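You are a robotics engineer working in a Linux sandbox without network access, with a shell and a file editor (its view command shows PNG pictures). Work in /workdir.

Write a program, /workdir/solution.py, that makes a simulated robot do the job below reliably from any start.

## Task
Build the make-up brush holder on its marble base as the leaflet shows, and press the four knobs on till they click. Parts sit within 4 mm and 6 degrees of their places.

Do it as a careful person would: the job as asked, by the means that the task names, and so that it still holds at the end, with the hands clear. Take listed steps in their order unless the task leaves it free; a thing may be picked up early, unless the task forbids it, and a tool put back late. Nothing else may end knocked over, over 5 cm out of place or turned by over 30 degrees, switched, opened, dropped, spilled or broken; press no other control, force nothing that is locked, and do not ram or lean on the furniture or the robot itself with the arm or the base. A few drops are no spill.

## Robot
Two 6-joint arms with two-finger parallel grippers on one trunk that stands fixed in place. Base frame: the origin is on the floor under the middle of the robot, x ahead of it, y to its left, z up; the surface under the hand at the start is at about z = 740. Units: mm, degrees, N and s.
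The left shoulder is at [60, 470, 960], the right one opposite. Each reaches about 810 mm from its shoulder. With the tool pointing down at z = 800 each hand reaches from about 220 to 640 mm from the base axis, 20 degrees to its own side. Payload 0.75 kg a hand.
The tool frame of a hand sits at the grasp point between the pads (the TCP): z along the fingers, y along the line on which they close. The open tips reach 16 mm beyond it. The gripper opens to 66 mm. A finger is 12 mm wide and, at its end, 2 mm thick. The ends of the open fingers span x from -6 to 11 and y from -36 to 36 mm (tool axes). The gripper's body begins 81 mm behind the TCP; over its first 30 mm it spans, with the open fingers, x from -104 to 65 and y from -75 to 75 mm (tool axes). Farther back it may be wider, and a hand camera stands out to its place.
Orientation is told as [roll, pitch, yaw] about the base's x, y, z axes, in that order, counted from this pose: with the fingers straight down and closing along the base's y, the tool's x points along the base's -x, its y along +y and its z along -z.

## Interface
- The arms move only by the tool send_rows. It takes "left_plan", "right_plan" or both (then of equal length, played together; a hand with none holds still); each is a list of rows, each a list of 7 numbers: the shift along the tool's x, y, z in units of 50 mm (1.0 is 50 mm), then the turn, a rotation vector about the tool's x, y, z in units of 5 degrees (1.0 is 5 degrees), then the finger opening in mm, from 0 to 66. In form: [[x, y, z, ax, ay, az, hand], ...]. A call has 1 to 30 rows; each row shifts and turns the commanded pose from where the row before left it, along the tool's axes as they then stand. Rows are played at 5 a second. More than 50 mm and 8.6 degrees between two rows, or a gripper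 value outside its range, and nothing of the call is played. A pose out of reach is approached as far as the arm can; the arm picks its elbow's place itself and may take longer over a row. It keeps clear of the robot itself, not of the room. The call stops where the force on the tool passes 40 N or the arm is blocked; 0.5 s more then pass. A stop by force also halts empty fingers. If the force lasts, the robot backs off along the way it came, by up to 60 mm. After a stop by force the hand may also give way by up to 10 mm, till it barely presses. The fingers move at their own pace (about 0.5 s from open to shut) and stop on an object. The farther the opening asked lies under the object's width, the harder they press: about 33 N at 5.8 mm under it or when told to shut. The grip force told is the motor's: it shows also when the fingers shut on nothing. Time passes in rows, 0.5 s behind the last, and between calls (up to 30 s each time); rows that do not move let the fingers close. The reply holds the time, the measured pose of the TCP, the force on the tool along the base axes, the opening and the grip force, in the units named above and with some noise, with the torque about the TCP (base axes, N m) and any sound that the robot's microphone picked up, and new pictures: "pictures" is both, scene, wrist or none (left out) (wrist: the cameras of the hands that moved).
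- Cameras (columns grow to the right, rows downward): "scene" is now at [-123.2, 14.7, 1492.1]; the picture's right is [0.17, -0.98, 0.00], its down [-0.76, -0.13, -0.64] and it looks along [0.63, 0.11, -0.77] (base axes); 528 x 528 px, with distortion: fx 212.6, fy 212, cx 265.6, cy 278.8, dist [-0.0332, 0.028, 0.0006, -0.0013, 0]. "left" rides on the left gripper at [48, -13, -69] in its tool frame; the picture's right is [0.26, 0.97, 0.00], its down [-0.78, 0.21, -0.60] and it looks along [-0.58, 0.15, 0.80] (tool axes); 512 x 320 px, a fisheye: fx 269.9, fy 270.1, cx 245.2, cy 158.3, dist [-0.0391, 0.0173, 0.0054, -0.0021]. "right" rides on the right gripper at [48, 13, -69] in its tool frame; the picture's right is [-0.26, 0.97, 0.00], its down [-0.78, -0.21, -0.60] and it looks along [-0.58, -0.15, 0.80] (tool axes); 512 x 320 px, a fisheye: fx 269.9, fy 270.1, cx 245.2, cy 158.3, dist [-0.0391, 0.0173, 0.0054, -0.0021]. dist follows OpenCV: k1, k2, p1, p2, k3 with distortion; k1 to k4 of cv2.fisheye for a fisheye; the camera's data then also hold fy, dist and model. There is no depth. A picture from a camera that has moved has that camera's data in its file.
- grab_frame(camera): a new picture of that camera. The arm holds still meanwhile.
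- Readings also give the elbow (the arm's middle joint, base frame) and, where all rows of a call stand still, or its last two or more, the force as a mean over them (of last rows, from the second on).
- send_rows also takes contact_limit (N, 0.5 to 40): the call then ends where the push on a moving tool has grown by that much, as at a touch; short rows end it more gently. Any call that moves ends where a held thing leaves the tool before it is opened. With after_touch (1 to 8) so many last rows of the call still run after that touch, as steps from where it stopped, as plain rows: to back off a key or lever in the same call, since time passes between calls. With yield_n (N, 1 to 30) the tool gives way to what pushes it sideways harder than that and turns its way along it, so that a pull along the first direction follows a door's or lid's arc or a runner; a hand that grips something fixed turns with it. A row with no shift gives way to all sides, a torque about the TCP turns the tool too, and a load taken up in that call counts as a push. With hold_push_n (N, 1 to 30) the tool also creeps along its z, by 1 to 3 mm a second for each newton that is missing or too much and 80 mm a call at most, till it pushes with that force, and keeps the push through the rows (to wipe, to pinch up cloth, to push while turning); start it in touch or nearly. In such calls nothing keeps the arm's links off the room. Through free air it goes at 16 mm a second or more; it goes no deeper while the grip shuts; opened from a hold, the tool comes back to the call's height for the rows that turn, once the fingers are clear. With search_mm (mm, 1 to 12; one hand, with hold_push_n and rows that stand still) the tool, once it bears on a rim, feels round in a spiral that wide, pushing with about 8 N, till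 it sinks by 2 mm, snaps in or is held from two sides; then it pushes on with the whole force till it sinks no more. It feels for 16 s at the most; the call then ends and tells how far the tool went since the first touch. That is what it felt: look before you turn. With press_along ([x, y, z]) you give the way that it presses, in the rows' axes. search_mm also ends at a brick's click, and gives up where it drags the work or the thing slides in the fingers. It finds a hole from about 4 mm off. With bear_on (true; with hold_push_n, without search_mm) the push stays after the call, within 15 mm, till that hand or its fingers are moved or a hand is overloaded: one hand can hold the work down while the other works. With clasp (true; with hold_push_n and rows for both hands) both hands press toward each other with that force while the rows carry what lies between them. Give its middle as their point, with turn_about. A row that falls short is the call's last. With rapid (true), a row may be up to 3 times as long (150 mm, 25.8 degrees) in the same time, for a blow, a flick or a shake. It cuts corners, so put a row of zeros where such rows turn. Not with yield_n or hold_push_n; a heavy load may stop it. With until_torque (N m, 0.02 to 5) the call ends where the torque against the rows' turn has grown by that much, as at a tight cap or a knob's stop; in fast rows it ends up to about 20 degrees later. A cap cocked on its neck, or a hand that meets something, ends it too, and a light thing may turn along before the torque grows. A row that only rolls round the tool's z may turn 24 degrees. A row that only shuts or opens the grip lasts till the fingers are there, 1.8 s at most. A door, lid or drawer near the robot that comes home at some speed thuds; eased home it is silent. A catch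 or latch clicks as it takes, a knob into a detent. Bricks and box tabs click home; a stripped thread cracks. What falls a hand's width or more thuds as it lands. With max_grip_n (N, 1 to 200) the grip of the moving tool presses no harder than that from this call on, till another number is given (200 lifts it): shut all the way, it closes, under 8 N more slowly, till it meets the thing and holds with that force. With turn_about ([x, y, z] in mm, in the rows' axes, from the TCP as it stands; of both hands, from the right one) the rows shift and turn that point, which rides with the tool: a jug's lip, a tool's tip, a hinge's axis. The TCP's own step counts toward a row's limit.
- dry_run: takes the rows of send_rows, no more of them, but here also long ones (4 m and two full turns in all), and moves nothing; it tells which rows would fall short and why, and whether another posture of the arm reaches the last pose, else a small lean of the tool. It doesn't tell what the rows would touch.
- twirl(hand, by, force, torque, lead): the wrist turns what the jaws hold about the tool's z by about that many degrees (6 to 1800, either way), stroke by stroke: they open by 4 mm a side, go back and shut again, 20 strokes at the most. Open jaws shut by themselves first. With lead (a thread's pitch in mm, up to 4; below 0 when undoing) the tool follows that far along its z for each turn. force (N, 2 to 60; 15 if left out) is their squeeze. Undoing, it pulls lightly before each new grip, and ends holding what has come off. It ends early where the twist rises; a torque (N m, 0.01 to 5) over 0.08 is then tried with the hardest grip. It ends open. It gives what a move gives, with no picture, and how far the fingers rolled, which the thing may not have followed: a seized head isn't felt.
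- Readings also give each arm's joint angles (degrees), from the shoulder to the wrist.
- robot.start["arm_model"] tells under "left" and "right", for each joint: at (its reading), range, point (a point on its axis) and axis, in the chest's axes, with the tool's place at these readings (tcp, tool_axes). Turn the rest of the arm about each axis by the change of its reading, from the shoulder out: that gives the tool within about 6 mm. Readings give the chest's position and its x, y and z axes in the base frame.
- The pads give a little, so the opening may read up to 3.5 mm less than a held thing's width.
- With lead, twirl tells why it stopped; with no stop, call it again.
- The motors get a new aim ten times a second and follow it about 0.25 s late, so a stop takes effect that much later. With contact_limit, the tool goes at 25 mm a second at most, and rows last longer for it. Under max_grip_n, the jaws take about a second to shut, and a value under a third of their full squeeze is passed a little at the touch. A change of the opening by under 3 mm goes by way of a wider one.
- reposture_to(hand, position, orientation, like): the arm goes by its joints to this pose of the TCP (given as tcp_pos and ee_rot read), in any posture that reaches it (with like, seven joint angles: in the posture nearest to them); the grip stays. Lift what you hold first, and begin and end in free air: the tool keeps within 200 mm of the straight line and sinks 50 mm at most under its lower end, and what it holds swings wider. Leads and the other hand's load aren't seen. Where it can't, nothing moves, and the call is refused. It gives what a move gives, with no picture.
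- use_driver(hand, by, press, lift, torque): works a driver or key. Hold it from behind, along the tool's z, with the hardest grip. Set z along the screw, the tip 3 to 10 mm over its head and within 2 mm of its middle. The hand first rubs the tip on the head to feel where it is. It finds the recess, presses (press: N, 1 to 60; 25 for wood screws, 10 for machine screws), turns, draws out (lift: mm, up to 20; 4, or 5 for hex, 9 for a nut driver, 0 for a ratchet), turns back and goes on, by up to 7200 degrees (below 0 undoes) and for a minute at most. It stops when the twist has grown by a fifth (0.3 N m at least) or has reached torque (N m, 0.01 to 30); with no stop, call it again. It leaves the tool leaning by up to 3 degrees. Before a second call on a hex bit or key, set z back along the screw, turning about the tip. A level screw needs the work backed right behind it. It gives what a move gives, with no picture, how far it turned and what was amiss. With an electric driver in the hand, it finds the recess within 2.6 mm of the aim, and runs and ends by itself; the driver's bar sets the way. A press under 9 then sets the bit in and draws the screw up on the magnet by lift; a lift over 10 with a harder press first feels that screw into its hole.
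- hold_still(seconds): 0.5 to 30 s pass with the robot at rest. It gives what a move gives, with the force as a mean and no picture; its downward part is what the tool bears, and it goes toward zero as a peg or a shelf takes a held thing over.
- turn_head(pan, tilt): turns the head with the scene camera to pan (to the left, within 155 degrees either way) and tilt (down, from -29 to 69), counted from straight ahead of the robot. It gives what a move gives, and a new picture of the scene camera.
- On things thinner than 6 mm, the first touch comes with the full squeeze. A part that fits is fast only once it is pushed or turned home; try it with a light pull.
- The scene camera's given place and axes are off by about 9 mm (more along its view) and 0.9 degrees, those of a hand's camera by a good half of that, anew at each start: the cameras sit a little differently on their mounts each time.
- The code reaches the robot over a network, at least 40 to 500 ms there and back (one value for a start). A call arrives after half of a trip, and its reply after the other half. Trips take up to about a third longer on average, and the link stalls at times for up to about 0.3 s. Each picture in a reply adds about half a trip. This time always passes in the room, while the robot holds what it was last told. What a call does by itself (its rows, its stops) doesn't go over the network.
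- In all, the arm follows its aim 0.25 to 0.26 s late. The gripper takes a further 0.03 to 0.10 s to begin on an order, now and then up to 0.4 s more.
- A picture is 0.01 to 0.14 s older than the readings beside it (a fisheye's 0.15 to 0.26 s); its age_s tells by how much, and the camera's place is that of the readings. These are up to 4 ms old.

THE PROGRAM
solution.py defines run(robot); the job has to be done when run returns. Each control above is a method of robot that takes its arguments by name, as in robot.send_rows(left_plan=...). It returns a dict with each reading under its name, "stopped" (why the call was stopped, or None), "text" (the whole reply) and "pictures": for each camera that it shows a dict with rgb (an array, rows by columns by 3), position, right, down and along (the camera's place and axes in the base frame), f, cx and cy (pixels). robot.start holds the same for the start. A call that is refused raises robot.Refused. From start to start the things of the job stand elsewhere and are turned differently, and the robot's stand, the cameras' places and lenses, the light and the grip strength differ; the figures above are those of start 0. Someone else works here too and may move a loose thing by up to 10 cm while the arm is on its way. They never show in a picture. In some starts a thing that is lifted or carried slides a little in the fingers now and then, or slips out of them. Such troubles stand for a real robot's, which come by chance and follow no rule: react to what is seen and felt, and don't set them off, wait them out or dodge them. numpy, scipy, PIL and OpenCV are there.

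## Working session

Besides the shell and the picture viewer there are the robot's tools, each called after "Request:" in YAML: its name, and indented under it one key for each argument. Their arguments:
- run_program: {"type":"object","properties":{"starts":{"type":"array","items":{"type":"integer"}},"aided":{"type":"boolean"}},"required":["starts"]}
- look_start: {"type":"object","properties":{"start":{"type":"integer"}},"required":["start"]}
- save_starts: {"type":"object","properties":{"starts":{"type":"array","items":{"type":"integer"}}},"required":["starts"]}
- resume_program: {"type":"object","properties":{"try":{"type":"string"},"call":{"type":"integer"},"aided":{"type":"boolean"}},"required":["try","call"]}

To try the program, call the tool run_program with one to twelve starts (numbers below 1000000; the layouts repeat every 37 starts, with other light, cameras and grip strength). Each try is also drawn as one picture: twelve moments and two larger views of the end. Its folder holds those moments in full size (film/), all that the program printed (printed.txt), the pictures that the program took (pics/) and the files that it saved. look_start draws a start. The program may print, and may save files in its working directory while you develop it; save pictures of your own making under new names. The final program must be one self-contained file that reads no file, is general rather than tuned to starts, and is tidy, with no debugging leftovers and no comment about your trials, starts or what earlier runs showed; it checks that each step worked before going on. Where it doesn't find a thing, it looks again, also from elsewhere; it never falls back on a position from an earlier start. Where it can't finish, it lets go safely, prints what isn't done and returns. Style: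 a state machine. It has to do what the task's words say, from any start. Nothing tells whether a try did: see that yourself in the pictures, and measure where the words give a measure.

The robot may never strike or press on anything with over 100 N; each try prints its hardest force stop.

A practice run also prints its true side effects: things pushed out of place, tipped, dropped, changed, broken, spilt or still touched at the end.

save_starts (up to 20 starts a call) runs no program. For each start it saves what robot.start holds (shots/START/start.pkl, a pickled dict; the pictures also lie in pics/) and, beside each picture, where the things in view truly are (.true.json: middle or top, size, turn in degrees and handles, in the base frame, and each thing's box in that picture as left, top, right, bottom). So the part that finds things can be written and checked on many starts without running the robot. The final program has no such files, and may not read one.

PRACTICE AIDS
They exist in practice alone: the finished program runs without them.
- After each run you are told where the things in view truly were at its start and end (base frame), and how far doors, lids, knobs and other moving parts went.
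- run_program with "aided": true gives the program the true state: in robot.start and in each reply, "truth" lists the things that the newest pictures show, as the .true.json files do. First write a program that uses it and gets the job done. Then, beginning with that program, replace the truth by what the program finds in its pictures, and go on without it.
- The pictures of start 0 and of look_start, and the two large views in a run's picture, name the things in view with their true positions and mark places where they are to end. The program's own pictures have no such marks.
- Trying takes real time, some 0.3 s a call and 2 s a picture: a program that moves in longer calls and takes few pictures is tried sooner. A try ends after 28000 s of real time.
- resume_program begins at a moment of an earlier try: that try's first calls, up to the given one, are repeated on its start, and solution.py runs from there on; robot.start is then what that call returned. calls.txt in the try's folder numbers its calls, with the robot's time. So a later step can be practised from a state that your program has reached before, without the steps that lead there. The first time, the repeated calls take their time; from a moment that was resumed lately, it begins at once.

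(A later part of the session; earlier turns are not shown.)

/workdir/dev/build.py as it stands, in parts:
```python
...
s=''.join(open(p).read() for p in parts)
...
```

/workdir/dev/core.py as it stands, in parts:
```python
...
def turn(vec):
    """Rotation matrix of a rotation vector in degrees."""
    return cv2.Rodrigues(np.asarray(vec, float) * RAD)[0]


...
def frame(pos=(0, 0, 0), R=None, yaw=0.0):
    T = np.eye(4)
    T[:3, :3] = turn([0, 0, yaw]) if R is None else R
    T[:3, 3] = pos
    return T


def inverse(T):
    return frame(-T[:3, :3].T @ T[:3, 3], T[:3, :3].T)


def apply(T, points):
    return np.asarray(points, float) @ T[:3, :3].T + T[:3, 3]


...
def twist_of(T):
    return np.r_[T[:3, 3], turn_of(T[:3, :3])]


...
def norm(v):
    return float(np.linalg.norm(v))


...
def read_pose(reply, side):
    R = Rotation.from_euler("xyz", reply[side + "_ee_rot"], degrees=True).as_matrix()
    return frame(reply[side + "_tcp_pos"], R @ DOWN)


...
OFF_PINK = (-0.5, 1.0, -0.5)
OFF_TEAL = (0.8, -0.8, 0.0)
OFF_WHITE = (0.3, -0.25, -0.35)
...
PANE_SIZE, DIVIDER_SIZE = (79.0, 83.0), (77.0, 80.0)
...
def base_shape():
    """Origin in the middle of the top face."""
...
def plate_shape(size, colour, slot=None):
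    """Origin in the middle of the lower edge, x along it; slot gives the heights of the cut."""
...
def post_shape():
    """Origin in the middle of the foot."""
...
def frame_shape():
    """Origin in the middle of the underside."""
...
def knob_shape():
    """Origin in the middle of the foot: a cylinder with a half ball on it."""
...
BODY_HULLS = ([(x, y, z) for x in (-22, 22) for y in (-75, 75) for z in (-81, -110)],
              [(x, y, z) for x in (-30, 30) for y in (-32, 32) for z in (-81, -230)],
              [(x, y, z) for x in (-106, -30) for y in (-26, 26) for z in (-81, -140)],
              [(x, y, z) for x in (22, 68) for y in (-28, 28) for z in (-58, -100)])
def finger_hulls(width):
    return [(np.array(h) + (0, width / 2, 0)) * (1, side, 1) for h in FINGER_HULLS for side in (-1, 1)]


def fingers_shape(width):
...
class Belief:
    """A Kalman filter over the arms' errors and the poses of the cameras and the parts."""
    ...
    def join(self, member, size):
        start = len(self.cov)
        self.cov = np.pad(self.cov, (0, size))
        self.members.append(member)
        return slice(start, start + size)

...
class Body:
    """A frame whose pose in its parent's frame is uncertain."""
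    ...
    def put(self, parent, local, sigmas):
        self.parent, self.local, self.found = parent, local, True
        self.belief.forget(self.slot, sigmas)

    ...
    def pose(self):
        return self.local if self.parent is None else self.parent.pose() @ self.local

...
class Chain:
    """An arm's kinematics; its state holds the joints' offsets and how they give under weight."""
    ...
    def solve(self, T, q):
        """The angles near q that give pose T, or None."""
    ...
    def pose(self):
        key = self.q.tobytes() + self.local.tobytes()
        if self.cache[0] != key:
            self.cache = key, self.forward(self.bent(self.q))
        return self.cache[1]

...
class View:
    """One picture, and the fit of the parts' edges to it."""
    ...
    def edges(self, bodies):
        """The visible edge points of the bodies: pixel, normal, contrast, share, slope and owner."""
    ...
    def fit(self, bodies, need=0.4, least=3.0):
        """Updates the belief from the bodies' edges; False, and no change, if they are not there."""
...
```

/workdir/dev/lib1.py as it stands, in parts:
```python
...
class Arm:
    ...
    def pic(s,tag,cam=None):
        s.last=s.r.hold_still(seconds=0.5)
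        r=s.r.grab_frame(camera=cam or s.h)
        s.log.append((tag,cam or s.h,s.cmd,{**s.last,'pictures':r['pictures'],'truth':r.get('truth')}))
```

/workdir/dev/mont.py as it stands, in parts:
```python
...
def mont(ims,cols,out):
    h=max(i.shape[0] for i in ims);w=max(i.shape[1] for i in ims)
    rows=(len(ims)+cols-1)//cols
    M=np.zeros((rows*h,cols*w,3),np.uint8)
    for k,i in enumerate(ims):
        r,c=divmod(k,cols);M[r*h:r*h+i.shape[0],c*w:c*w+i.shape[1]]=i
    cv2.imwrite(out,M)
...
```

```bash
cd /workdir && cat solution.py dev/lib1.py dev/build.py dev/mont.py dev/view.py dev/plot.py
```

```text
import numpy as np,cv2,pickle
from scipy.spatial.transform import Rotation as Rot
from scipy.optimize import least_squares
from scipy.ndimage import map_coordinates
def T_(R=None,p=None):
    T=np.eye(4)
    if R is not None:T[:3,:3]=R
    if p is not None:T[:3,3]=p
    return T
def Rz(a):return Rot.from_euler('z',a,degrees=True).as_matrix()
def ap(T,P):return np.asarray(P,float)@T[:3,:3].T+T[:3,3]
def inv(T):return T_(T[:3,:3].T,-T[:3,:3].T@T[:3,3])
def ex(v):return T_(Rot.from_rotvec(np.radians(v[3:6])).as_matrix(),v[:3])
def lg(T):return np.r_[T[:3,3],np.degrees(Rot.from_matrix(T[:3,:3]).as_rotvec())]
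def camT(p):
    R=np.c_[p['right'],p['down'],p['along']];u,_,v=np.linalg.svd(R)
    return T_(u@v,p['position'])
def proj(p,P):
    r=np.hypot(P[...,0],P[...,1])+1e-9;t=np.arctan2(r,P[...,2]);k=p['dist'];t2=t*t
    d=t*(1+t2*(k[0]+t2*(k[1]+t2*(k[2]+t2*k[3]))))/r
    return np.stack([p['f']*d*P[...,0]+p['cx'],p['fy']*d*P[...,1]+p['cy']],-1)
def ray(p,uv):
    uv=np.asarray(uv,float)
    x=(uv[...,0]-p['cx'])/p['f'];y=(uv[...,1]-p['cy'])/p['fy'];r=np.hypot(x,y)+1e-9;t=r.copy();k=p['dist']
    for _ in range(8):
        t2=t*t;t=r/(1+t2*(k[0]+t2*(k[1]+t2*(k[2]+t2*k[3]))))
    return np.stack([np.sin(t)*x/r,np.sin(t)*y/r,np.cos(t)],-1)
def ortho(p,Tco,x0,x1,y0,y1,s):
    X,Y=np.meshgrid(np.arange(x0,x1,1/s),np.arange(y1,y0,-1/s))
    uv=proj(p,ap(Tco,np.stack([X,Y,0*X],-1))).astype(np.float32)
    return cv2.remap(p['rgb'][...,::-1].copy(),uv[...,0],uv[...,1],cv2.INTER_CUBIC)
def grid(im,x0,x1,y0,y1,s,step=10):
    im=im.copy()
    for x in range(int(np.ceil(x0/step))*step,int(x1),step):
        u=int(round((x-x0)*s));cv2.line(im,(u,0),(u,12),(0,255,255),1);cv2.putText(im,str(x),(u+2,24),0,0.4,(0,255,255))
    for y in range(int(np.ceil(y0/step))*step,int(y1),step):
        v=int(round((y1-y)*s));cv2.line(im,(0,v),(12,v),(0,255,255),1);cv2.putText(im,str(y),(14,v+4),0,0.4,(0,255,255))
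    return im
def pnp(p,uv,P,T0):
    f=lambda v:(proj(p,ap(T0@ex(v),P))-uv).ravel()
    s=least_squares(f,np.zeros(6));return T0@ex(s.x),s.fun
R0=np.diag([-1.,1,-1])
def rpy(r,p,y): return Rot.from_euler('xyz',[r,p,y],degrees=True).as_matrix()@R0
def pose(r,h): return T_(rpy(*r[h+'_ee_rot']),r[h+'_tcp_pos'])
J=[0,1,3,4,5,6]
class Kin:
    def __init__(s,start,h):
        m=start['arm_model'][h];c=np.array([0,0,960.])
        s.q0=np.array(m['at'])[J];s.pt=np.array(m['point'])[J]+c;s.ax=np.array(m['axis'])[J];s.ax/=np.linalg.norm(s.ax,axis=1)[:,None]
        u,_,v=np.linalg.svd(np.array(m['tool_axes']).T);s.M=T_(u@v,np.array(m['tcp'])+c);s.rng=np.array(m['range'])[J]
    def fk(s,q,jac=False):
        T=np.eye(4);A=[];P=[]
        Rs=Rot.from_rotvec(s.ax*np.radians(q-s.q0)[:,None]).as_matrix()
        for R,p,a in zip(Rs,s.pt,s.ax):
            A.append(T[:3,:3]@a);P.append(ap(T,p));T=T@T_(R,p-R@p)
        T=T@s.M
        if not jac:return T
        A=np.array(A);return T,np.r_[np.cross(A,T[:3,3]-np.array(P)).T*np.pi/180,A.T]
    def ik(s,T,q):
        q=np.array(q,float)
        for _ in range(30):
            F,Jm=s.fk(q,True);e=np.r_[T[:3,3]-F[:3,3],np.degrees(Rot.from_matrix(T[:3,:3]@F[:3,:3].T).as_rotvec())]
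            if abs(e).max()<1e-4:break
            d=np.linalg.solve(Jm,e);q+=d*min(1,15/abs(d).max())
        return q
def rows(A,B,w,step=40,astep=7,n=None):
    rv=Rot.from_matrix(A[:3,:3].T@B[:3,:3]).as_rotvec();d=B[:3,3]-A[:3,3]
    if n is None: n=int(max(1,np.ceil(np.linalg.norm(d)/step),np.ceil(np.degrees(np.linalg.norm(rv))/astep)))
    out=[];R=A[:3,:3]
    for i in range(n):
        out.append([float(v) for v in (*(R.T@d/n/50),*(np.degrees(rv)/n/5),w)])
        R=R@Rot.from_rotvec(rv/n).as_matrix()
    return out
def to_rpy(R): return Rot.from_matrix(R@R0).as_euler('xyz',degrees=True)
class Arm:
    def __init__(s,robot,h,log):
        s.r=robot;s.h=h;s.K=Kin(robot.start,h);s.last=robot.start;s.cmd=pose(s.last,h);s.w=66;s.log=log
    def rep(s,T):
        s.last=s.r.reposture_to(hand=s.h,position=[float(v) for v in T[:3,3]],orientation=[float(v) for v in to_rpy(T[:3,:3])]);s.cmd=T
    def q(s): return s.K.ik(pose(s.last,s.h),np.array(s.last[s.h+'_joint angles'])[J])
    def go(s,*Ts,w=None,tag='',n=None,step=40,**k):
        if w is not None:s.w=w
        pl=[]
        for T in Ts: pl+=rows(s.cmd,T,s.w,step=step,n=n);s.cmd=T
        while pl:
            s.last=s.r.send_rows(**{s.h+'_plan':pl[:30]},**k);pl=pl[30:]
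            if s.last['stopped']:
                print(tag,s.last['stopped']);s.cmd=pose(s.last,s.h);break
        s.log.append((tag,s.h,s.cmd,s.last))
    def pic(s,tag,cam=None):
        s.last=s.r.hold_still(seconds=0.5)
        r=s.r.grab_frame(camera=cam or s.h)
        s.log.append((tag,cam or s.h,s.cmd,{**s.last,'pictures':r['pictures'],'truth':r.get('truth')}))
def aim(K,q,target,dist,heading,tilt,h):
    R=Rz(heading)@Rot.from_euler('y',-tilt,degrees=True).as_matrix()@R0
    s=-1 if h=='left' else 1
    d=np.array([-0.42,-0.11*s,0.9]);d/=np.linalg.norm(d)
    return T_(R,np.array(target)-R@(np.array([48,13*s,-69])+d*dist))
def run(robot):
    log=[];L=Arm(robot,'left',log);R=Arm(robot,'right',log)
    tr={}
    for t in robot.start['truth']:tr.setdefault(t['name'],[]).append(t['centre'])
    base=tr['marble base'][0];rack=np.mean(tr['pink pane']+tr['teal divider'],0);posts=np.mean(tr['grooved post']+tr['top frame']*2,0)
    rng=np.random.default_rng(1)
    R.rep(T_(rpy(0,0,0),[350,-330,1000]));L.rep(T_(rpy(0,0,0),[350,330,1000]))
    for a,sh,tg,hd in ((L,470,[base,rack],-45),(R,-470,[base,posts],45)):
        a.pic('cal');home=a.cmd
        Ts=[]
        while len(Ts)<22:
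            T=aim(a.K,None,tg[len(Ts)//11],rng.uniform(170,300),hd+rng.uniform(-90,90),rng.uniform(-15,40),a.h)
            w=ap(T,[0,0,-200])-[60,sh,960]
            if np.linalg.norm(w)<570 and T[2,3]>890 and ap(T,[65,0,-60])[2]>900 and np.linalg.norm(w[:2])>200 and ap(T,[0,0,-200])[0]<520:Ts.append(T)
        for T in Ts:
            a.go(T,step=30);a.pic('cal')
        a.go(T_(a.cmd[:3,:3],a.cmd[:3,3]+[0,0,30]),home)
    pickle.dump((robot.start,log),open('log.pkl','wb'))
import numpy as np,cv2,pickle
from scipy.spatial.transform import Rotation as Rot
from scipy.optimize import least_squares
from scipy.ndimage import map_coordinates
def T_(R=None,p=None):
    T=np.eye(4)
    if R is not None:T[:3,:3]=R
    if p is not None:T[:3,3]=p
    return T
def Rz(a):return Rot.from_euler('z',a,degrees=True).as_matrix()
def ap(T,P):return np.asarray(P,float)@T[:3,:3].T+T[:3,3]
def inv(T):return T_(T[:3,:3].T,-T[:3,:3].T@T[:3,3])
def ex(v):return T_(Rot.from_rotvec(np.radians(v[3:6])).as_matrix(),v[:3])
def lg(T):return np.r_[T[:3,3],np.degrees(Rot.from_matrix(T[:3,:3]).as_rotvec())]
def camT(p):
    R=np.c_[p['right'],p['down'],p['along']];u,_,v=np.linalg.svd(R)
    return T_(u@v,p['position'])
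def proj(p,P):
    r=np.hypot(P[...,0],P[...,1])+1e-9;t=np.arctan2(r,P[...,2]);k=p['dist'];t2=t*t
    d=t*(1+t2*(k[0]+t2*(k[1]+t2*(k[2]+t2*k[3]))))/r
    return np.stack([p['f']*d*P[...,0]+p['cx'],p['fy']*d*P[...,1]+p['cy']],-1)
def ray(p,uv):
    uv=np.asarray(uv,float)
    x=(uv[...,0]-p['cx'])/p['f'];y=(uv[...,1]-p['cy'])/p['fy'];r=np.hypot(x,y)+1e-9;t=r.copy();k=p['dist']
    for _ in range(8):
        t2=t*t;t=r/(1+t2*(k[0]+t2*(k[1]+t2*(k[2]+t2*k[3]))))
    return np.stack([np.sin(t)*x/r,np.sin(t)*y/r,np.cos(t)],-1)
def ortho(p,Tco,x0,x1,y0,y1,s):
    X,Y=np.meshgrid(np.arange(x0,x1,1/s),np.arange(y1,y0,-1/s))
    uv=proj(p,ap(Tco,np.stack([X,Y,0*X],-1))).astype(np.float32)
    return cv2.remap(p['rgb'][...,::-1].copy(),uv[...,0],uv[...,1],cv2.INTER_CUBIC)
def grid(im,x0,x1,y0,y1,s,step=10):
    im=im.copy()
    for x in range(int(np.ceil(x0/step))*step,int(x1),step):
        u=int(round((x-x0)*s));cv2.line(im,(u,0),(u,12),(0,255,255),1);cv2.putText(im,str(x),(u+2,24),0,0.4,(0,255,255))
    for y in range(int(np.ceil(y0/step))*step,int(y1),step):
        v=int(round((y1-y)*s));cv2.line(im,(0,v),(12,v),(0,255,255),1);cv2.putText(im,str(y),(14,v+4),0,0.4,(0,255,255))
    return im
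def pnp(p,uv,P,T0):
    f=lambda v:(proj(p,ap(T0@ex(v),P))-uv).ravel()
    s=least_squares(f,np.zeros(6));return T0@ex(s.x),s.fun
R0=np.diag([-1.,1,-1])
def rpy(r,p,y): return Rot.from_euler('xyz',[r,p,y],degrees=True).as_matrix()@R0
def pose(r,h): return T_(rpy(*r[h+'_ee_rot']),r[h+'_tcp_pos'])
J=[0,1,3,4,5,6]
class Kin:
    def __init__(s,start,h):
        m=start['arm_model'][h];c=np.array([0,0,960.])
        s.q0=np.array(m['at'])[J];s.pt=np.array(m['point'])[J]+c;s.ax=np.array(m['axis'])[J];s.ax/=np.linalg.norm(s.ax,axis=1)[:,None]
        u,_,v=np.linalg.svd(np.array(m['tool_axes']).T);s.M=T_(u@v,np.array(m['tcp'])+c);s.rng=np.array(m['range'])[J]
    def fk(s,q,jac=False):
        T=np.eye(4);A=[];P=[]
        Rs=Rot.from_rotvec(s.ax*np.radians(q-s.q0)[:,None]).as_matrix()
        for R,p,a in zip(Rs,s.pt,s.ax):
            A.append(T[:3,:3]@a);P.append(ap(T,p));T=T@T_(R,p-R@p)
        T=T@s.M
        if not jac:return T
        A=np.array(A);return T,np.r_[np.cross(A,T[:3,3]-np.array(P)).T*np.pi/180,A.T]
    def ik(s,T,q):
        q=np.array(q,float)
        for _ in range(30):
            F,Jm=s.fk(q,True);e=np.r_[T[:3,3]-F[:3,3],np.degrees(Rot.from_matrix(T[:3,:3]@F[:3,:3].T).as_rotvec())]
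            if abs(e).max()<1e-4:break
            d=np.linalg.solve(Jm,e);q+=d*min(1,15/abs(d).max())
        return q
def rows(A,B,w,step=40,astep=7,n=None):
    rv=Rot.from_matrix(A[:3,:3].T@B[:3,:3]).as_rotvec();d=B[:3,3]-A[:3,3]
    if n is None: n=int(max(1,np.ceil(np.linalg.norm(d)/step),np.ceil(np.degrees(np.linalg.norm(rv))/astep)))
    out=[];R=A[:3,:3]
    for i in range(n):
        out.append([float(v) for v in (*(R.T@d/n/50),*(np.degrees(rv)/n/5),w)])
        R=R@Rot.from_rotvec(rv/n).as_matrix()
    return out
def to_rpy(R): return Rot.from_matrix(R@R0).as_euler('xyz',degrees=True)
class Arm:
    def __init__(s,robot,h,log):
        s.r=robot;s.h=h;s.K=Kin(robot.start,h);s.last=robot.start;s.cmd=pose(s.last,h);s.w=66;s.log=log
    def rep(s,T):
        s.last=s.r.reposture_to(hand=s.h,position=[float(v) for v in T[:3,3]],orientation=[float(v) for v in to_rpy(T[:3,:3])]);s.cmd=T
    def q(s): return s.K.ik(pose(s.last,s.h),np.array(s.last[s.h+'_joint angles'])[J])
    def go(s,*Ts,w=None,tag='',n=None,step=40,**k):
        if w is not None:s.w=w
        pl=[]
        for T in Ts: pl+=rows(s.cmd,T,s.w,step=step,n=n);s.cmd=T
        while pl:
            s.last=s.r.send_rows(**{s.h+'_plan':pl[:30]},**k);pl=pl[30:]
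            if s.last['stopped']:
                print(tag,s.last['stopped']);s.cmd=pose(s.last,s.h);break
        s.log.append((tag,s.h,s.cmd,s.last))
    def pic(s,tag,cam=None):
        s.last=s.r.hold_still(seconds=0.5)
        r=s.r.grab_frame(camera=cam or s.h)
        s.log.append((tag,cam or s.h,s.cmd,{**s.last,'pictures':r['pictures'],'truth':r.get('truth')}))
import sys,glob
parts=sorted(glob.glob('/workdir/src/[a-z]_*.py'))
s=''.join(open(p).read() for p in parts)
open('/workdir/dev/core.py','w').write(s)
if len(sys.argv)>1:
    open('/workdir/solution.py','w').write(s+''.join('\n\n'+open(p).read() for p in sys.argv[1:] if p!='final'))
import sys,cv2,numpy as np
def mont(ims,cols,out):
    h=max(i.shape[0] for i in ims);w=max(i.shape[1] for i in ims)
    rows=(len(ims)+cols-1)//cols
    M=np.zeros((rows*h,cols*w,3),np.uint8)
    for k,i in enumerate(ims):
        r,c=divmod(k,cols);M[r*h:r*h+i.shape[0],c*w:c*w+i.shape[1]]=i
    cv2.imwrite(out,M)
if __name__=='__main__':
    out=sys.argv[1];cols=int(sys.argv[2]);s=float(sys.argv[3])
    ims=[]
    for f in sys.argv[4:]:
        i=cv2.imread(f);i=cv2.resize(i,None,fx=s,fy=s,interpolation=cv2.INTER_CUBIC if s>=1 else cv2.INTER_AREA)
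        cv2.putText(i,'/'.join(f.split('/')[-3:])[-34:],(3,14),0,0.45,(0,255,255),1);ims.append(i)
    mont(ims,cols,out)
import sys,cv2,numpy as np
from mont import mont
out=sys.argv[1];cols=int(sys.argv[2]);s=float(sys.argv[3])
ims=[]
for f in sys.argv[4:]:
    i=cv2.imread(f)
    if 'scene' not in f:i=i[::-1,::-1]
    i=cv2.resize(i,None,fx=s,fy=s,interpolation=cv2.INTER_CUBIC if s>=1 else cv2.INTER_AREA)
    cv2.putText(i,f.split('/')[-1],(3,14),0,0.45,(0,255,255),1);ims.append(i)
mont(ims,cols,out)
import numpy as np,cv2
def plot(series,w=900,h=220,title='',scatter=False):
    im=np.full((h,w,3),255,np.uint8);cols=[(0,0,220),(0,150,0),(220,0,0),(0,140,220),(200,0,200),(100,100,0)]
    series=[(np.arange(len(s)),np.asarray(s,float)) if not isinstance(s,tuple) else (np.asarray(s[0],float),np.asarray(s[1],float)) for s in series]
    x0=min(np.nanmin(s[0]) for s in series);x1=max(np.nanmax(s[0]) for s in series)+1e-9;y0=min(np.nanmin(s[1]) for s in series);y1=max(np.nanmax(s[1]) for s in series)+1e-9
    X=lambda x:(50+(x-x0)/(x1-x0)*(w-60));Y=lambda y:(h-20-(y-y0)/(y1-y0)*(h-40))
    def ticks(a,b):
        st=10**np.floor(np.log10((b-a)/3));st*=[m for m in (1,2,5,10) if (b-a)/(st*m)<9][0]
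        return np.arange(np.ceil(a/st)*st,b,st)
    for t in ticks(y0,y1):cv2.line(im,(50,int(Y(t))),(w,int(Y(t))),(225,225,225));cv2.putText(im,'%g'%round(t,4),(2,int(Y(t))+4),0,0.4,(0,0,0))
    for t in ticks(x0,x1):cv2.line(im,(int(X(t)),10),(int(X(t)),h-20),(225,225,225));cv2.putText(im,'%g'%round(t,4),(int(X(t))-8,h-5),0,0.4,(0,0,0))
    for (x,y),c in zip(series,cols):
        m=np.isfinite(y);P=np.c_[X(x[m]),Y(y[m])].astype(np.int32)
        if not scatter:cv2.polylines(im,[P],False,c,1,cv2.LINE_AA)
        for p in P:cv2.circle(im,tuple(int(v) for v in p),2,c,-1)
    cv2.putText(im,title,(55,14),0,0.5,(0,0,0));return im
```

View /workdir/start0/pics/000_scene.png

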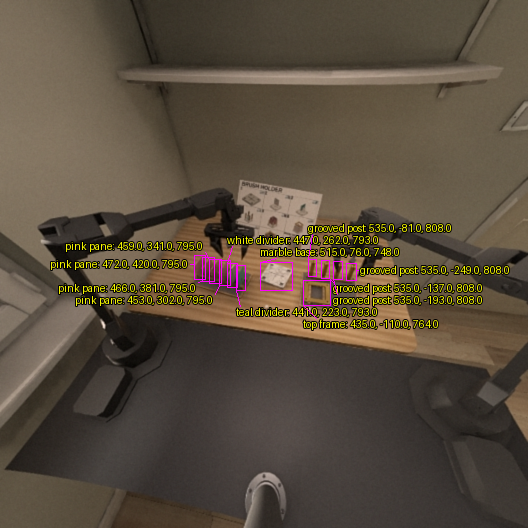

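```bash
cd /workdir && python - <<'E'
import pickle,numpy as np
st,log=pickle.load(open('runs/006_start4/log.pkl','rb'))
print(st.keys())
for t in st['truth']:print(t)
print(len(log),log[0][3].keys(), log[0][3]['pictures'].keys(), {k:v for k,v in log[0][3]['pictures']['left'].items() if k!='rgb'})
E
ls runs/006_start4 runs/006_start4/film; cat dev/fing.py | head -30
```

```text
dict_keys(['stopped', 'text', 't', 'left_tcp_pos', 'left_ee_rot', 'left_ft_force', 'left_ft_torque', 'left_width', 'left_gripper_force', 'left_joint angles', 'left_elbow', 'right_tcp_pos', 'right_ee_rot', 'right_ft_force', 'right_ft_torque', 'right_width', 'right_gripper_force', 'right_joint angles', 'right_elbow', 'chest position', 'chest axes', 'head pan, tilt', 'truth', 'pictures', 'arm_model'])
{'name': 'marble base', 'centre': [401.0, 61.0, 748.0], 'size': [120.0, 120.0, 17.0], 'yaw': 67.0, 'tilt': 0, 'foot_top_z': [740.0, 757.0]}
{'name': 'pink pane', 'centre': [306.0, 412.0, 795.0], 'size': [79.0, 3.0, 83.0], 'yaw': 6.0, 'tilt': 1, 'foot_top_z': [753.0, 836.0]}
{'name': 'pink pane', 'centre': [310.0, 372.0, 795.0], 'size': [79.0, 3.0, 83.0], 'yaw': 6.0, 'tilt': 1, 'foot_top_z': [753.0, 836.0]}
{'name': 'pink pane', 'centre': [314.0, 332.0, 795.0], 'size': [79.0, 3.0, 83.0], 'yaw': 6.0, 'tilt': 1, 'foot_top_z': [753.0, 836.0]}
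{'name': 'pink pane', 'centre': [318.0, 292.0, 795.0], 'size': [79.0, 3.0, 83.0], 'yaw': 6.0, 'tilt': 1, 'foot_top_z': [753.0, 836.0]}
{'name': 'white divider', 'centre': [322.0, 253.0, 793.0], 'size': [77.0, 3.0, 80.0], 'yaw': 6.0, 'tilt': 2, 'foot_top_z': [753.0, 833.0]}
{'name': 'teal divider', 'centre': [326.0, 213.0, 793.0], 'size': [77.0, 3.0, 80.0], 'yaw': 6.0, 'tilt': 2, 'foot_top_z': [753.0, 833.0]}
{'name': 'grooved post', 'centre': [430.0, -88.0, 808.0], 'size': [16.0, 16.0, 112.0], 'yaw': -91.0, 'tilt': 0, 'foot_top_z': [752.0, 864.0]}
{'name': 'grooved post', 'centre': [429.0, -144.0, 808.0], 'size': [16.0, 16.0, 112.0], 'yaw': -91.0, 'tilt': 0, 'foot_top_z': [752.0, 864.0]}
{'name': 'grooved post', 'centre': [428.0, -200.0, 808.0], 'size': [16.0, 16.0, 112.0], 'yaw': -91.0, 'tilt': 0, 'foot_top_z': [752.0, 864.0]}
{'name': 'grooved post', 'centre': [427.0, -256.0, 808.0], 'size': [16.0, 16.0, 112.0], 'yaw': -91.0, 'tilt': 0, 'foot_top_z': [752.0, 864.0]}
{'name': 'top frame', 'centre': [330.0, -115.0, 764.0], 'size': [108.0, 108.0, 6.0], 'yaw': -91.0, 'tilt': 0, 'foot_top_z': [761.0, 767.0]}
{'name': 'pearl knob', 'centre': [292.0, -223.0, 758.0], 'size': [18.0, 18.0, 18.0], 'yaw': 46.0, 'tilt': 0, 'foot_top_z': [749.0, 767.0]}
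{'name': 'pearl knob', 'centre': [520.0, -169.0, 749.0], 'size': [18.0, 18.0, 18.0], 'yaw': -92.0, 'tilt': 0, 'foot_top_z': [740.0, 758.0]}
{'name': 'pearl knob', 'centre': [588.0, -194.0, 749.0], 'size': [18.0, 18.0, 18.0], 'yaw': 72.0, 'tilt': 0, 'foot_top_z': [740.0, 758.0]}
{'name': 'post board', 'centre': [357.0, -170.0, 751.0], 'size': [250.0, 200.0, 22.0], 'yaw': -91.0, 'tilt': 0, 'foot_top_z': [740.0, 762.0]}
92 dict_keys(['stopped', 'text', 't', 'left_tcp_pos', 'left_ee_rot', 'left_ft_force', 'left_mean force', 'left_ft_torque', 'left_width', 'left_gripper_force', 'left_joint angles', 'left_elbow', 'right_tcp_pos', 'right_ee_rot', 'right_ft_force', 'right_mean force', 'right_ft_torque', 'right_width', 'right_gripper_force', 'right_joint angles', 'right_elbow', 'chest position', 'chest axes', 'head pan, tilt', 'truth', 'pictures']) dict_keys(['left']) {'position': array([ 302.8,  314.9, 1063.9]), 'right': array([-0.2587,  0.9658,  0.0165]), 'down': array([0.7884, 0.2012, 0.5813]), 'along': array([ 0.5581,  0.1634, -0.8135]), 'f': 269.9, 'cx': 245.2, 'cy': 158.3, 'fy': 270.1, 'dist': array([-0.0391,  0.0173,  0.0054, -0.0021]), 'model': 'fisheye', 'age_s': 0.192}
runs/006_start4:
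calls.txt
film
film.png
log.pkl
pics
printed.txt
solution.py

runs/006_start4/film:
00_0s.png
01_12s.png
02_28s.png
03_40s.png
04_51s.png
05_66s.png
06_86s.png
07_97s.png
08_109s.png
09_123s.png
10_145s.png
11_154s.png
import sys,glob,pickle;sys.path[:0]=['dev','src']
from a_geom import *
from scipy.optimize import least_squares
from ef import find_edges
from mont import mont
np.set_printoptions(precision=2,suppress=True,linewidth=150)
st,log=pickle.load(open(glob.glob('runs/005*/log.pkl')[0],'rb'))
NOM={h:frame([48,s*13,-69],turn(v)) for h,s,v in (('left',-1,[-31.14,-23.97,72.46]),('right',1,[-25.67,-33.36,100.8]))}
views=[];keys=[]
for s in range(20):
    d=pickle.load(open(f'shots/{s}/start.pkl','rb'))
    for h in NOM:
        keys.append((s,h));views.append((len(keys)-1,h,66.,d['pictures'][h]))
for tag,h,T,r in log:
    if tag=='finger' and r[h+'_width']>15:views.append((keys.index((4,h)),h,r[h+'_width'],r['pictures'][h]))
# A B C A2 D
V0=np.array([[6.4,0,16],[-1.1,0,16],[-22.8,6.2,-45],[7.8,1.6,17],[19,24.5,-36]]);SEG=[(0,1,5,.25,.8),(1,2,24,.04,1),(3,4,22,.04,.85)]
def pts(V,w):
    P=np.concatenate([V[a]+np.outer(np.linspace(t0,t1,n),V[b]-V[a]) for a,b,n,t0,t1 in SEG]);D=np.concatenate([np.tile(unit(V[b]-V[a]),(n,1)) for a,b,n,_,_ in SEG])
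    P=P+[0,w/2,0];m=np.array([1,-1,1]);return np.r_[P,P*m],np.r_[D,D*m]
def meas(view,m,V,rng):
    k,h,w,p=view;P,D=pts(V,w);X=inverse(NOM[h]@twist(m));uv=project(p,apply(X,P));d=unit(project(p,apply(X,P+.2*D))-uv);n=np.c_[-d[:,1],d[:,0]]
    img=cv2.GaussianBlur(p['rgb'].astype(np.float32),(0,0),0.7);o,g=find_edges(img,np.zeros(img.shape[:2],np.float32),uv,n,rng,2)
    return uv+n*o[:,None],n,g>6
def res(view,m,V,M):
    k,h,w,p=view;e,n,ok=M;return ((project(p,apply(inverse(NOM[h]@twist(m)),pts(V,w)[0]))-e)*n).sum(1)*ok
pri=np.array([2.5,2.5,7,.35,.35,.35]);mounts=np.zeros((len(keys),6));V=V0.copy()
rng=np.random.default_rng(0)
for k,(s,h) in enumerate(keys):
    view=views[k];p=view[3];g=cv2.GaussianBlur(p['rgb'].astype(np.float32).mean(-1),(0,0),2.5);g=np.log(g+10)
```

```bash
cd /workdir && cat > dev/tw.py <<'E'
import sys,pickle,time;sys.path[:0]=['dev']
from core import *
from mont import mont
np.set_printoptions(precision=2,suppress=True,linewidth=170)
NOM={h:frame([48,s*13,-69],turn(v)) for h,s,v in (('left',-1,[-31.14,-23.97,72.46]),('right',1,[-25.67,-33.36,100.8]))}
PANE=plate_shape(PANE_SIZE,OFF_PINK)
SH={'marble base':(base_shape(),1),'pink pane':(PANE,0),'white divider':(plate_shape(DIVIDER_SIZE,OFF_WHITE,(40,80)),0),'teal divider':(plate_shape(DIVIDER_SIZE,OFF_TEAL,(0,40)),0),'grooved post':(post_shape(),0),'top frame':(frame_shape(),0),'pearl knob':(knob_shape(),0)}
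def draw(view,bodies,s=2,flip=True):
    im=cv2.resize(view.pic['rgb'][...,::-1].copy(),None,fx=s,fy=s,interpolation=cv2.INTER_CUBIC)
    uv,n,c,share,sl,own=view.edges(bodies)
    for p,sh in zip(uv,share):
        cv2.circle(im,tuple(int(v) for v in ((p+.5)*s-.5)*16),12,(0,255,0) if sh>0.04 else (255,128,0),-1,cv2.LINE_AA,4)
    return im[::-1,::-1].copy() if flip else im
class W:
    def __init__(s,st,truth,sig=1.0):
        s.B=B=Belief();s.arm={};s.cam={};s.fing={}
        for h in NOM:
            s.arm[h]=Chain(B,st,h);s.cam[h]=Body(B,h+' cam');s.cam[h].put(s.arm[h],NOM[h],[2.7,2.7,7,.3,.35,.3])
            s.fing[h]=Body(B,h+' fingers');s.fing[h].put(s.arm[h],np.eye(4),np.zeros(6))
        s.things=[];s.truth=[]
        for t in truth:
            if t['name'] in SH:
                sh,top=SH[t['name']];b=Body(B,t['name'],sh)
                lean=2 if 'pane' in t['name'] or 'divider' in t['name'] else 0.3
                b.put(None,frame([*t['centre'][:2],t['foot_top_z'][top]],yaw=t['yaw']),[sig+lean*.5*(lean>1),sig+lean*.7*(lean>1),.4,lean,.1,sig*.6])
                s.things.append(b);s.truth.append(t)
    def read(s,r):
        for h in NOM:
            a=s.arm[h];q=np.array(r[h+'_joint angles'])[Chain.JOINTS];q2=a.solve(read_pose(r,h),q)
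            a.q=q if q2 is None or abs(q2-q).max()>0.3 else q2
            s.fing[h].shape=fingers_shape(r[h+'_width']);s.fing[h].w=r[h+'_width']
    def hulls(s,skip=None):
        H=[]
        for h in NOM:
            T=s.arm[h].pose()
            if h!=skip:H+=[apply(T,x) for x in finger_hulls(s.fing[h].w)]
            H+=[apply(T,x) for x in (BODY_HULLS if h!=s.h else BODY_HULLS[:3])]
        return H
    def view(s,r,h,fingers=False):
        s.read(r);s.h=h
        return View(r['pictures'][h],s.cam[h],[] if fingers else s.things,s.hulls(h if fingers else None))
def alltruth(st,log):
    T=[]
    for r in [st]+[l[-1] for l in log]:
        for t in r.get('truth') or []:
            if not any(t['name']==u['name'] and norm(np.array(t['centre'])-u['centre'])<10 for u in T):T.append(t)
    return T
E
python dev/build.py && cat > tmp/t1.py <<'E'
import sys;sys.path[:0]=['dev']
from tw import *
st,log=pickle.load(open('runs/006_start%s/log.pkl'%sys.argv[1],'rb'))
w=W(st,alltruth(st,log))
ims=[]
for h in NOM:
    v=w.view(st,h,True);t=time.time();ok=v.fit([w.fing[h]]);print(h,ok,v.support[w.fing[h]],v.surprise,twist_of(inverse(NOM[h])@w.cam[h].local),time.time()-t)
for k,(tag,h,cmd,r) in enumerate(log):
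    if tag!='cal':continue
    v=w.view(r,h);t=time.time()
    before=draw(v,w.things,1)
    ok=v.fit(w.things)
    print(k,h,ok,'%.1f'%getattr(v,'surprise',-1),' '.join('%s:%.2f/%d'%(b.name[:2],*v.support[b]) for b in w.things if v.support[b][1]>2),'%.2fs'%(time.time()-t))
    ims.append(draw(v,w.things))
for h in NOM:print(w.arm[h].local,twist_of(inverse(NOM[h])@w.cam[h].local))
mont(ims[1:5],2,'tmp/a.png');mont(ims[12:16],2,'tmp/b.png');mont(ims[35:39],2,'tmp/c.png')
E
python tmp/t1.py 4
```

```text
left True (np.float64(0.9568339957521937), np.float64(33.35493626021257)) 1.6526509723133236 [-0.5  -1.48 -6.23  0.15  0.39 -0.1 ] 0.031304359436035156
right True (np.float64(0.9399712929360352), np.float64(33.056248180167515)) 2.44254238600551 [ 0.23 -1.44  2.75 -0.65 -0.26 -0.16] 0.029793262481689453
0 left True 2.9 ma:0.85/45 pi:0.51/13 pi:0.59/10 pi:0.62/8 pi:0.66/6 wh:0.55/9 te:0.51/9 pe:0.44/6 0.13s
2 left True 3.3 ma:0.89/65 te:0.63/5 gr:0.51/19 pe:0.51/4 0.09s
4 left True 2.2 ma:0.88/66 gr:0.57/15 gr:0.35/9 gr:0.22/7 gr:0.35/7 to:0.60/25 pe:0.37/6 pe:0.42/5 pe:0.53/3 0.10s
6 left True 2.4 ma:0.87/65 te:0.70/6 gr:0.57/14 gr:0.40/11 gr:0.33/9 gr:0.38/8 to:0.78/7 pe:0.34/6 pe:0.37/5 pe:0.40/8 0.10s
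8 left True 5.2 ma:0.82/61 pi:0.26/2 pi:0.20/3 pi:0.26/5 pi:0.29/6 wh:0.40/9 te:0.45/14 gr:0.20/4 gr:0.29/9 gr:0.42/4 to:0.49/40 pe:0.47/7 0.11s
10 left True 5.4 ma:0.87/64 pi:0.46/2 pi:0.23/2 pi:0.22/2 pi:0.28/2 wh:0.43/2 te:0.42/7 gr:0.55/15 gr:0.47/18 gr:0.41/6 to:0.56/9 pe:0.36/6 pe:0.34/7 pe:0.46/8 0.10s
12 left True 3.4 ma:0.86/61 pi:0.26/3 pi:0.14/3 pi:0.19/3 pi:0.20/3 wh:0.62/5 te:0.40/10 gr:0.46/23 gr:0.45/13 gr:0.09/3 to:0.66/9 pe:0.54/5 pe:0.45/8 0.10s
14 left True 2.6 ma:0.85/63 te:0.65/9 gr:0.46/14 gr:0.31/6 gr:0.41/4 gr:0.42/5 to:0.61/38 pe:0.38/5 pe:0.33/6 pe:0.28/5 0.10s
16 left True 2.3 ma:0.83/60 wh:0.57/4 te:0.71/5 gr:0.54/14 gr:0.43/12 gr:0.34/10 gr:0.36/8 to:0.79/6 pe:0.36/6 pe:0.36/5 pe:0.47/8 0.10s
18 left True 4.8 ma:0.80/58 wh:0.37/2 te:0.44/4 gr:0.61/10 gr:0.52/11 gr:0.10/4 to:0.52/11 pe:0.24/3 pe:0.34/4 pe:0.47/8 0.08s
20 left True 1.7 ma:0.86/66 gr:0.57/17 gr:0.28/6 gr:0.19/5 gr:0.54/3 to:0.62/40 pe:0.42/6 pe:0.39/7 pe:0.40/6 0.10s
22 left True 2.7 ma:0.87/66 pi:0.27/4 wh:0.48/9 te:0.40/18 to:0.50/39 pe:0.45/8 0.08s
24 left True 3.6 ma:0.83/10 pi:0.44/17 pi:0.47/17 pi:0.54/18 pi:0.56/16 wh:0.45/15 te:0.50/4 pe:0.37/7 0.07s
26 left True 5.4 ma:0.72/39 pi:0.61/14 pi:0.56/14 pi:0.59/14 pi:0.62/8 wh:0.30/10 te:0.52/8 gr:0.39/4 gr:0.18/2 to:0.50/22 pe:0.38/3 pe:0.24/4 pe:0.22/4 pe:0.35/5 0.15s
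28 left True 2.5 ma:0.72/27 pi:0.60/16 pi:0.62/18 pi:0.64/15 pi:0.61/7 wh:0.38/10 te:0.47/6 gr:0.41/8 gr:0.15/4 gr:0.22/3 gr:0.49/2 to:0.45/22 pe:0.38/3 0.14s
30 left True 3.4 ma:0.82/30 pi:0.32/6 pi:0.34/11 pi:0.36/21 pi:0.39/21 wh:0.66/7 te:0.42/18 pe:0.43/6 0.07s
32 left True 1.8 ma:0.73/27 pi:0.49/14 pi:0.45/17 pi:0.56/17 pi:0.60/14 wh:0.40/10 te:0.47/4 gr:0.42/10 gr:0.23/3 pe:0.31/4 pe:0.24/4 pe:0.37/6 0.12s
34 left True 3.6 ma:0.72/36 pi:0.45/18 pi:0.62/17 pi:0.71/14 wh:0.40/9 te:0.52/7 gr:0.35/2 to:0.40/18 0.08s
36 left True 2.0 ma:0.64/23 pi:0.46/13 pi:0.65/16 pi:0.69/11 pi:0.57/6 wh:0.53/6 te:0.43/4 gr:0.27/8 gr:0.22/5 gr:0.20/4 gr:0.38/4 to:0.34/18 pe:0.28/2 pe:0.20/4 pe:0.21/4 pe:0.29/6 0.16s
38 left True 2.2 ma:0.80/27 pi:0.47/15 pi:0.54/14 pi:0.57/14 pi:0.54/14 wh:0.41/17 te:0.53/8 pe:0.39/6 0.09s
40 left True 1.5 ma:0.76/45 pi:0.65/14 pi:0.63/14 pi:0.58/15 pi:0.63/18 wh:0.33/11 te:0.55/9 to:0.70/4 pe:0.46/4 0.08s
42 left True 1.9 ma:0.83/25 pi:0.34/9 pi:0.42/17 pi:0.41/20 pi:0.57/10 wh:0.60/12 te:0.38/13 0.07s
44 left True 1.0 ma:0.81/20 pi:0.48/15 pi:0.50/14 pi:0.57/15 pi:0.56/16 wh:0.38/15 te:0.50/7 pe:0.42/6 0.09s
46 right True 1.9 ma:0.85/23 gr:0.54/15 gr:0.55/18 gr:0.68/13 gr:0.64/6 to:0.38/14 pe:0.55/5 0.13s
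48 right True 4.8 ma:0.89/59 pi:0.48/2 pi:0.26/2 pi:0.25/2 pi:0.37/3 wh:0.69/3 te:0.66/16 gr:0.67/23 0.09s
50 right True 6.6 ma:0.89/63 gr:0.67/19 gr:0.54/10 to:0.56/18 pe:0.32/4 pe:0.28/4 pe:0.53/8 0.07s
52 right True 2.2 ma:0.91/59 pi:0.56/2 pi:0.34/2 pi:0.33/2 pi:0.34/4 wh:0.60/3 te:0.59/14 gr:0.52/18 to:0.84/11 pe:0.22/5 0.07s
54 right True 4.6 ma:0.90/66 pi:0.52/3 pi:0.41/3 pi:0.38/3 pi:0.43/3 wh:0.74/5 te:0.67/16 pe:0.40/4 0.06s
56 right True 1.6 ma:0.91/59 wh:0.58/2 te:0.62/9 gr:0.65/20 gr:0.70/8 to:0.82/6 pe:0.60/5 0.08s
58 right True 7.4 ma:0.87/66 te:0.39/3 gr:0.71/25 gr:0.66/15 gr:0.37/3 to:0.50/23 pe:0.59/6 pe:0.63/4 pe:0.46/8 0.08s
60 right True 2.4 ma:0.90/66 gr:0.59/19 gr:0.58/13 to:0.79/5 pe:0.50/9 pe:0.56/8 0.07s
62 right True 1.2 ma:0.92/66 pi:0.32/2 pi:0.31/2 wh:0.65/3 te:0.66/12 gr:0.68/18 pe:0.40/4 pe:0.52/2 0.07s
64 right True 1.5 ma:0.91/66 pi:0.53/2 pi:0.39/2 pi:0.36/2 pi:0.44/3 wh:0.61/4 te:0.65/17 gr:0.52/12 0.07s
66 right True 4.9 ma:0.90/54 pi:0.52/3 pi:0.16/3 pi:0.27/4 pi:0.31/4 wh:0.55/5 te:0.56/13 gr:0.56/20 to:0.57/24 pe:0.53/9 0.10s
68 right True 2.4 ma:0.93/65 pi:0.60/3 pi:0.38/4 pi:0.27/4 pi:0.36/4 wh:0.59/5 te:0.53/13 gr:0.49/10 to:0.60/20 pe:0.50/9 0.09s
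70 right True 6.3 ma:0.78/27 pi:0.25/2 wh:0.55/3 te:0.61/11 gr:0.53/11 gr:0.50/14 gr:0.53/18 gr:0.51/26 to:0.66/37 pe:0.66/9 pe:0.49/8 pe:0.57/8 pe:0.03/2 0.18s
72 right True 3.2 ma:0.89/20 gr:0.56/28 gr:0.51/23 gr:0.64/13 gr:0.59/27 to:0.67/30 pe:0.49/7 pe:0.49/7 0.09s
74 right True 3.9 ma:0.80/22 te:0.45/9 gr:0.54/19 gr:0.63/18 gr:0.72/19 gr:0.52/6 to:0.56/35 pe:0.86/2 pe:0.52/8 pe:0.44/4 0.09s
76 right True 4.9 ma:0.81/20 gr:0.55/27 gr:0.63/20 gr:0.67/19 gr:0.58/12 to:0.47/27 pe:0.42/8 pe:0.38/8 0.08s
78 right True 5.3 ma:0.83/47 te:0.40/3 gr:0.56/18 gr:0.58/18 gr:0.55/22 gr:0.42/13 to:0.71/24 pe:0.60/5 pe:0.36/5 pe:0.35/6 0.10s
80 right True 4.6 ma:0.72/11 gr:0.45/10 gr:0.62/27 gr:0.69/27 gr:0.62/24 to:0.48/30 pe:0.63/9 pe:0.36/6 pe:0.47/7 pe:0.44/8 0.08s
82 right True 1.5 ma:0.92/21 gr:0.54/26 gr:0.49/18 gr:0.49/17 gr:0.61/26 to:0.75/30 pe:0.48/6 pe:0.47/7 0.10s
84 right True 2.6 gr:0.51/12 gr:0.56/29 gr:0.58/28 gr:0.58/20 to:0.74/22 pe:0.59/8 pe:0.39/7 pe:0.42/7 pe:0.28/3 0.08s
86 right True 1.5 ma:0.91/37 gr:0.52/11 gr:0.60/19 gr:0.60/26 gr:0.52/25 to:0.79/24 pe:0.68/7 pe:0.61/4 pe:0.39/6 pe:0.53/4 0.09s
88 right True 3.8 ma:0.87/29 gr:0.51/27 gr:0.54/30 gr:0.55/18 gr:0.64/22 to:0.58/35 pe:0.28/3 pe:0.55/3 0.10s
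90 right True 1.9 ma:0.87/19 gr:0.59/30 gr:0.54/20 gr:0.56/13 gr:0.58/30 to:0.67/25 pe:0.44/8 pe:0.53/7 0.09s
[ 0.16  0.73 -0.7  -0.64  1.1   1.91 -0.03 -0.    0.08  0.01] [-0.56 -1.46 -6.07  0.01  0.36 -0.15]
[ 0.4  -0.24  0.96 -0.96 -0.96 -0.99  0.03 -0.12 -0.07  0.2 ] [ 0.45 -1.9   3.2  -0.99 -0.31 -0.06]
```

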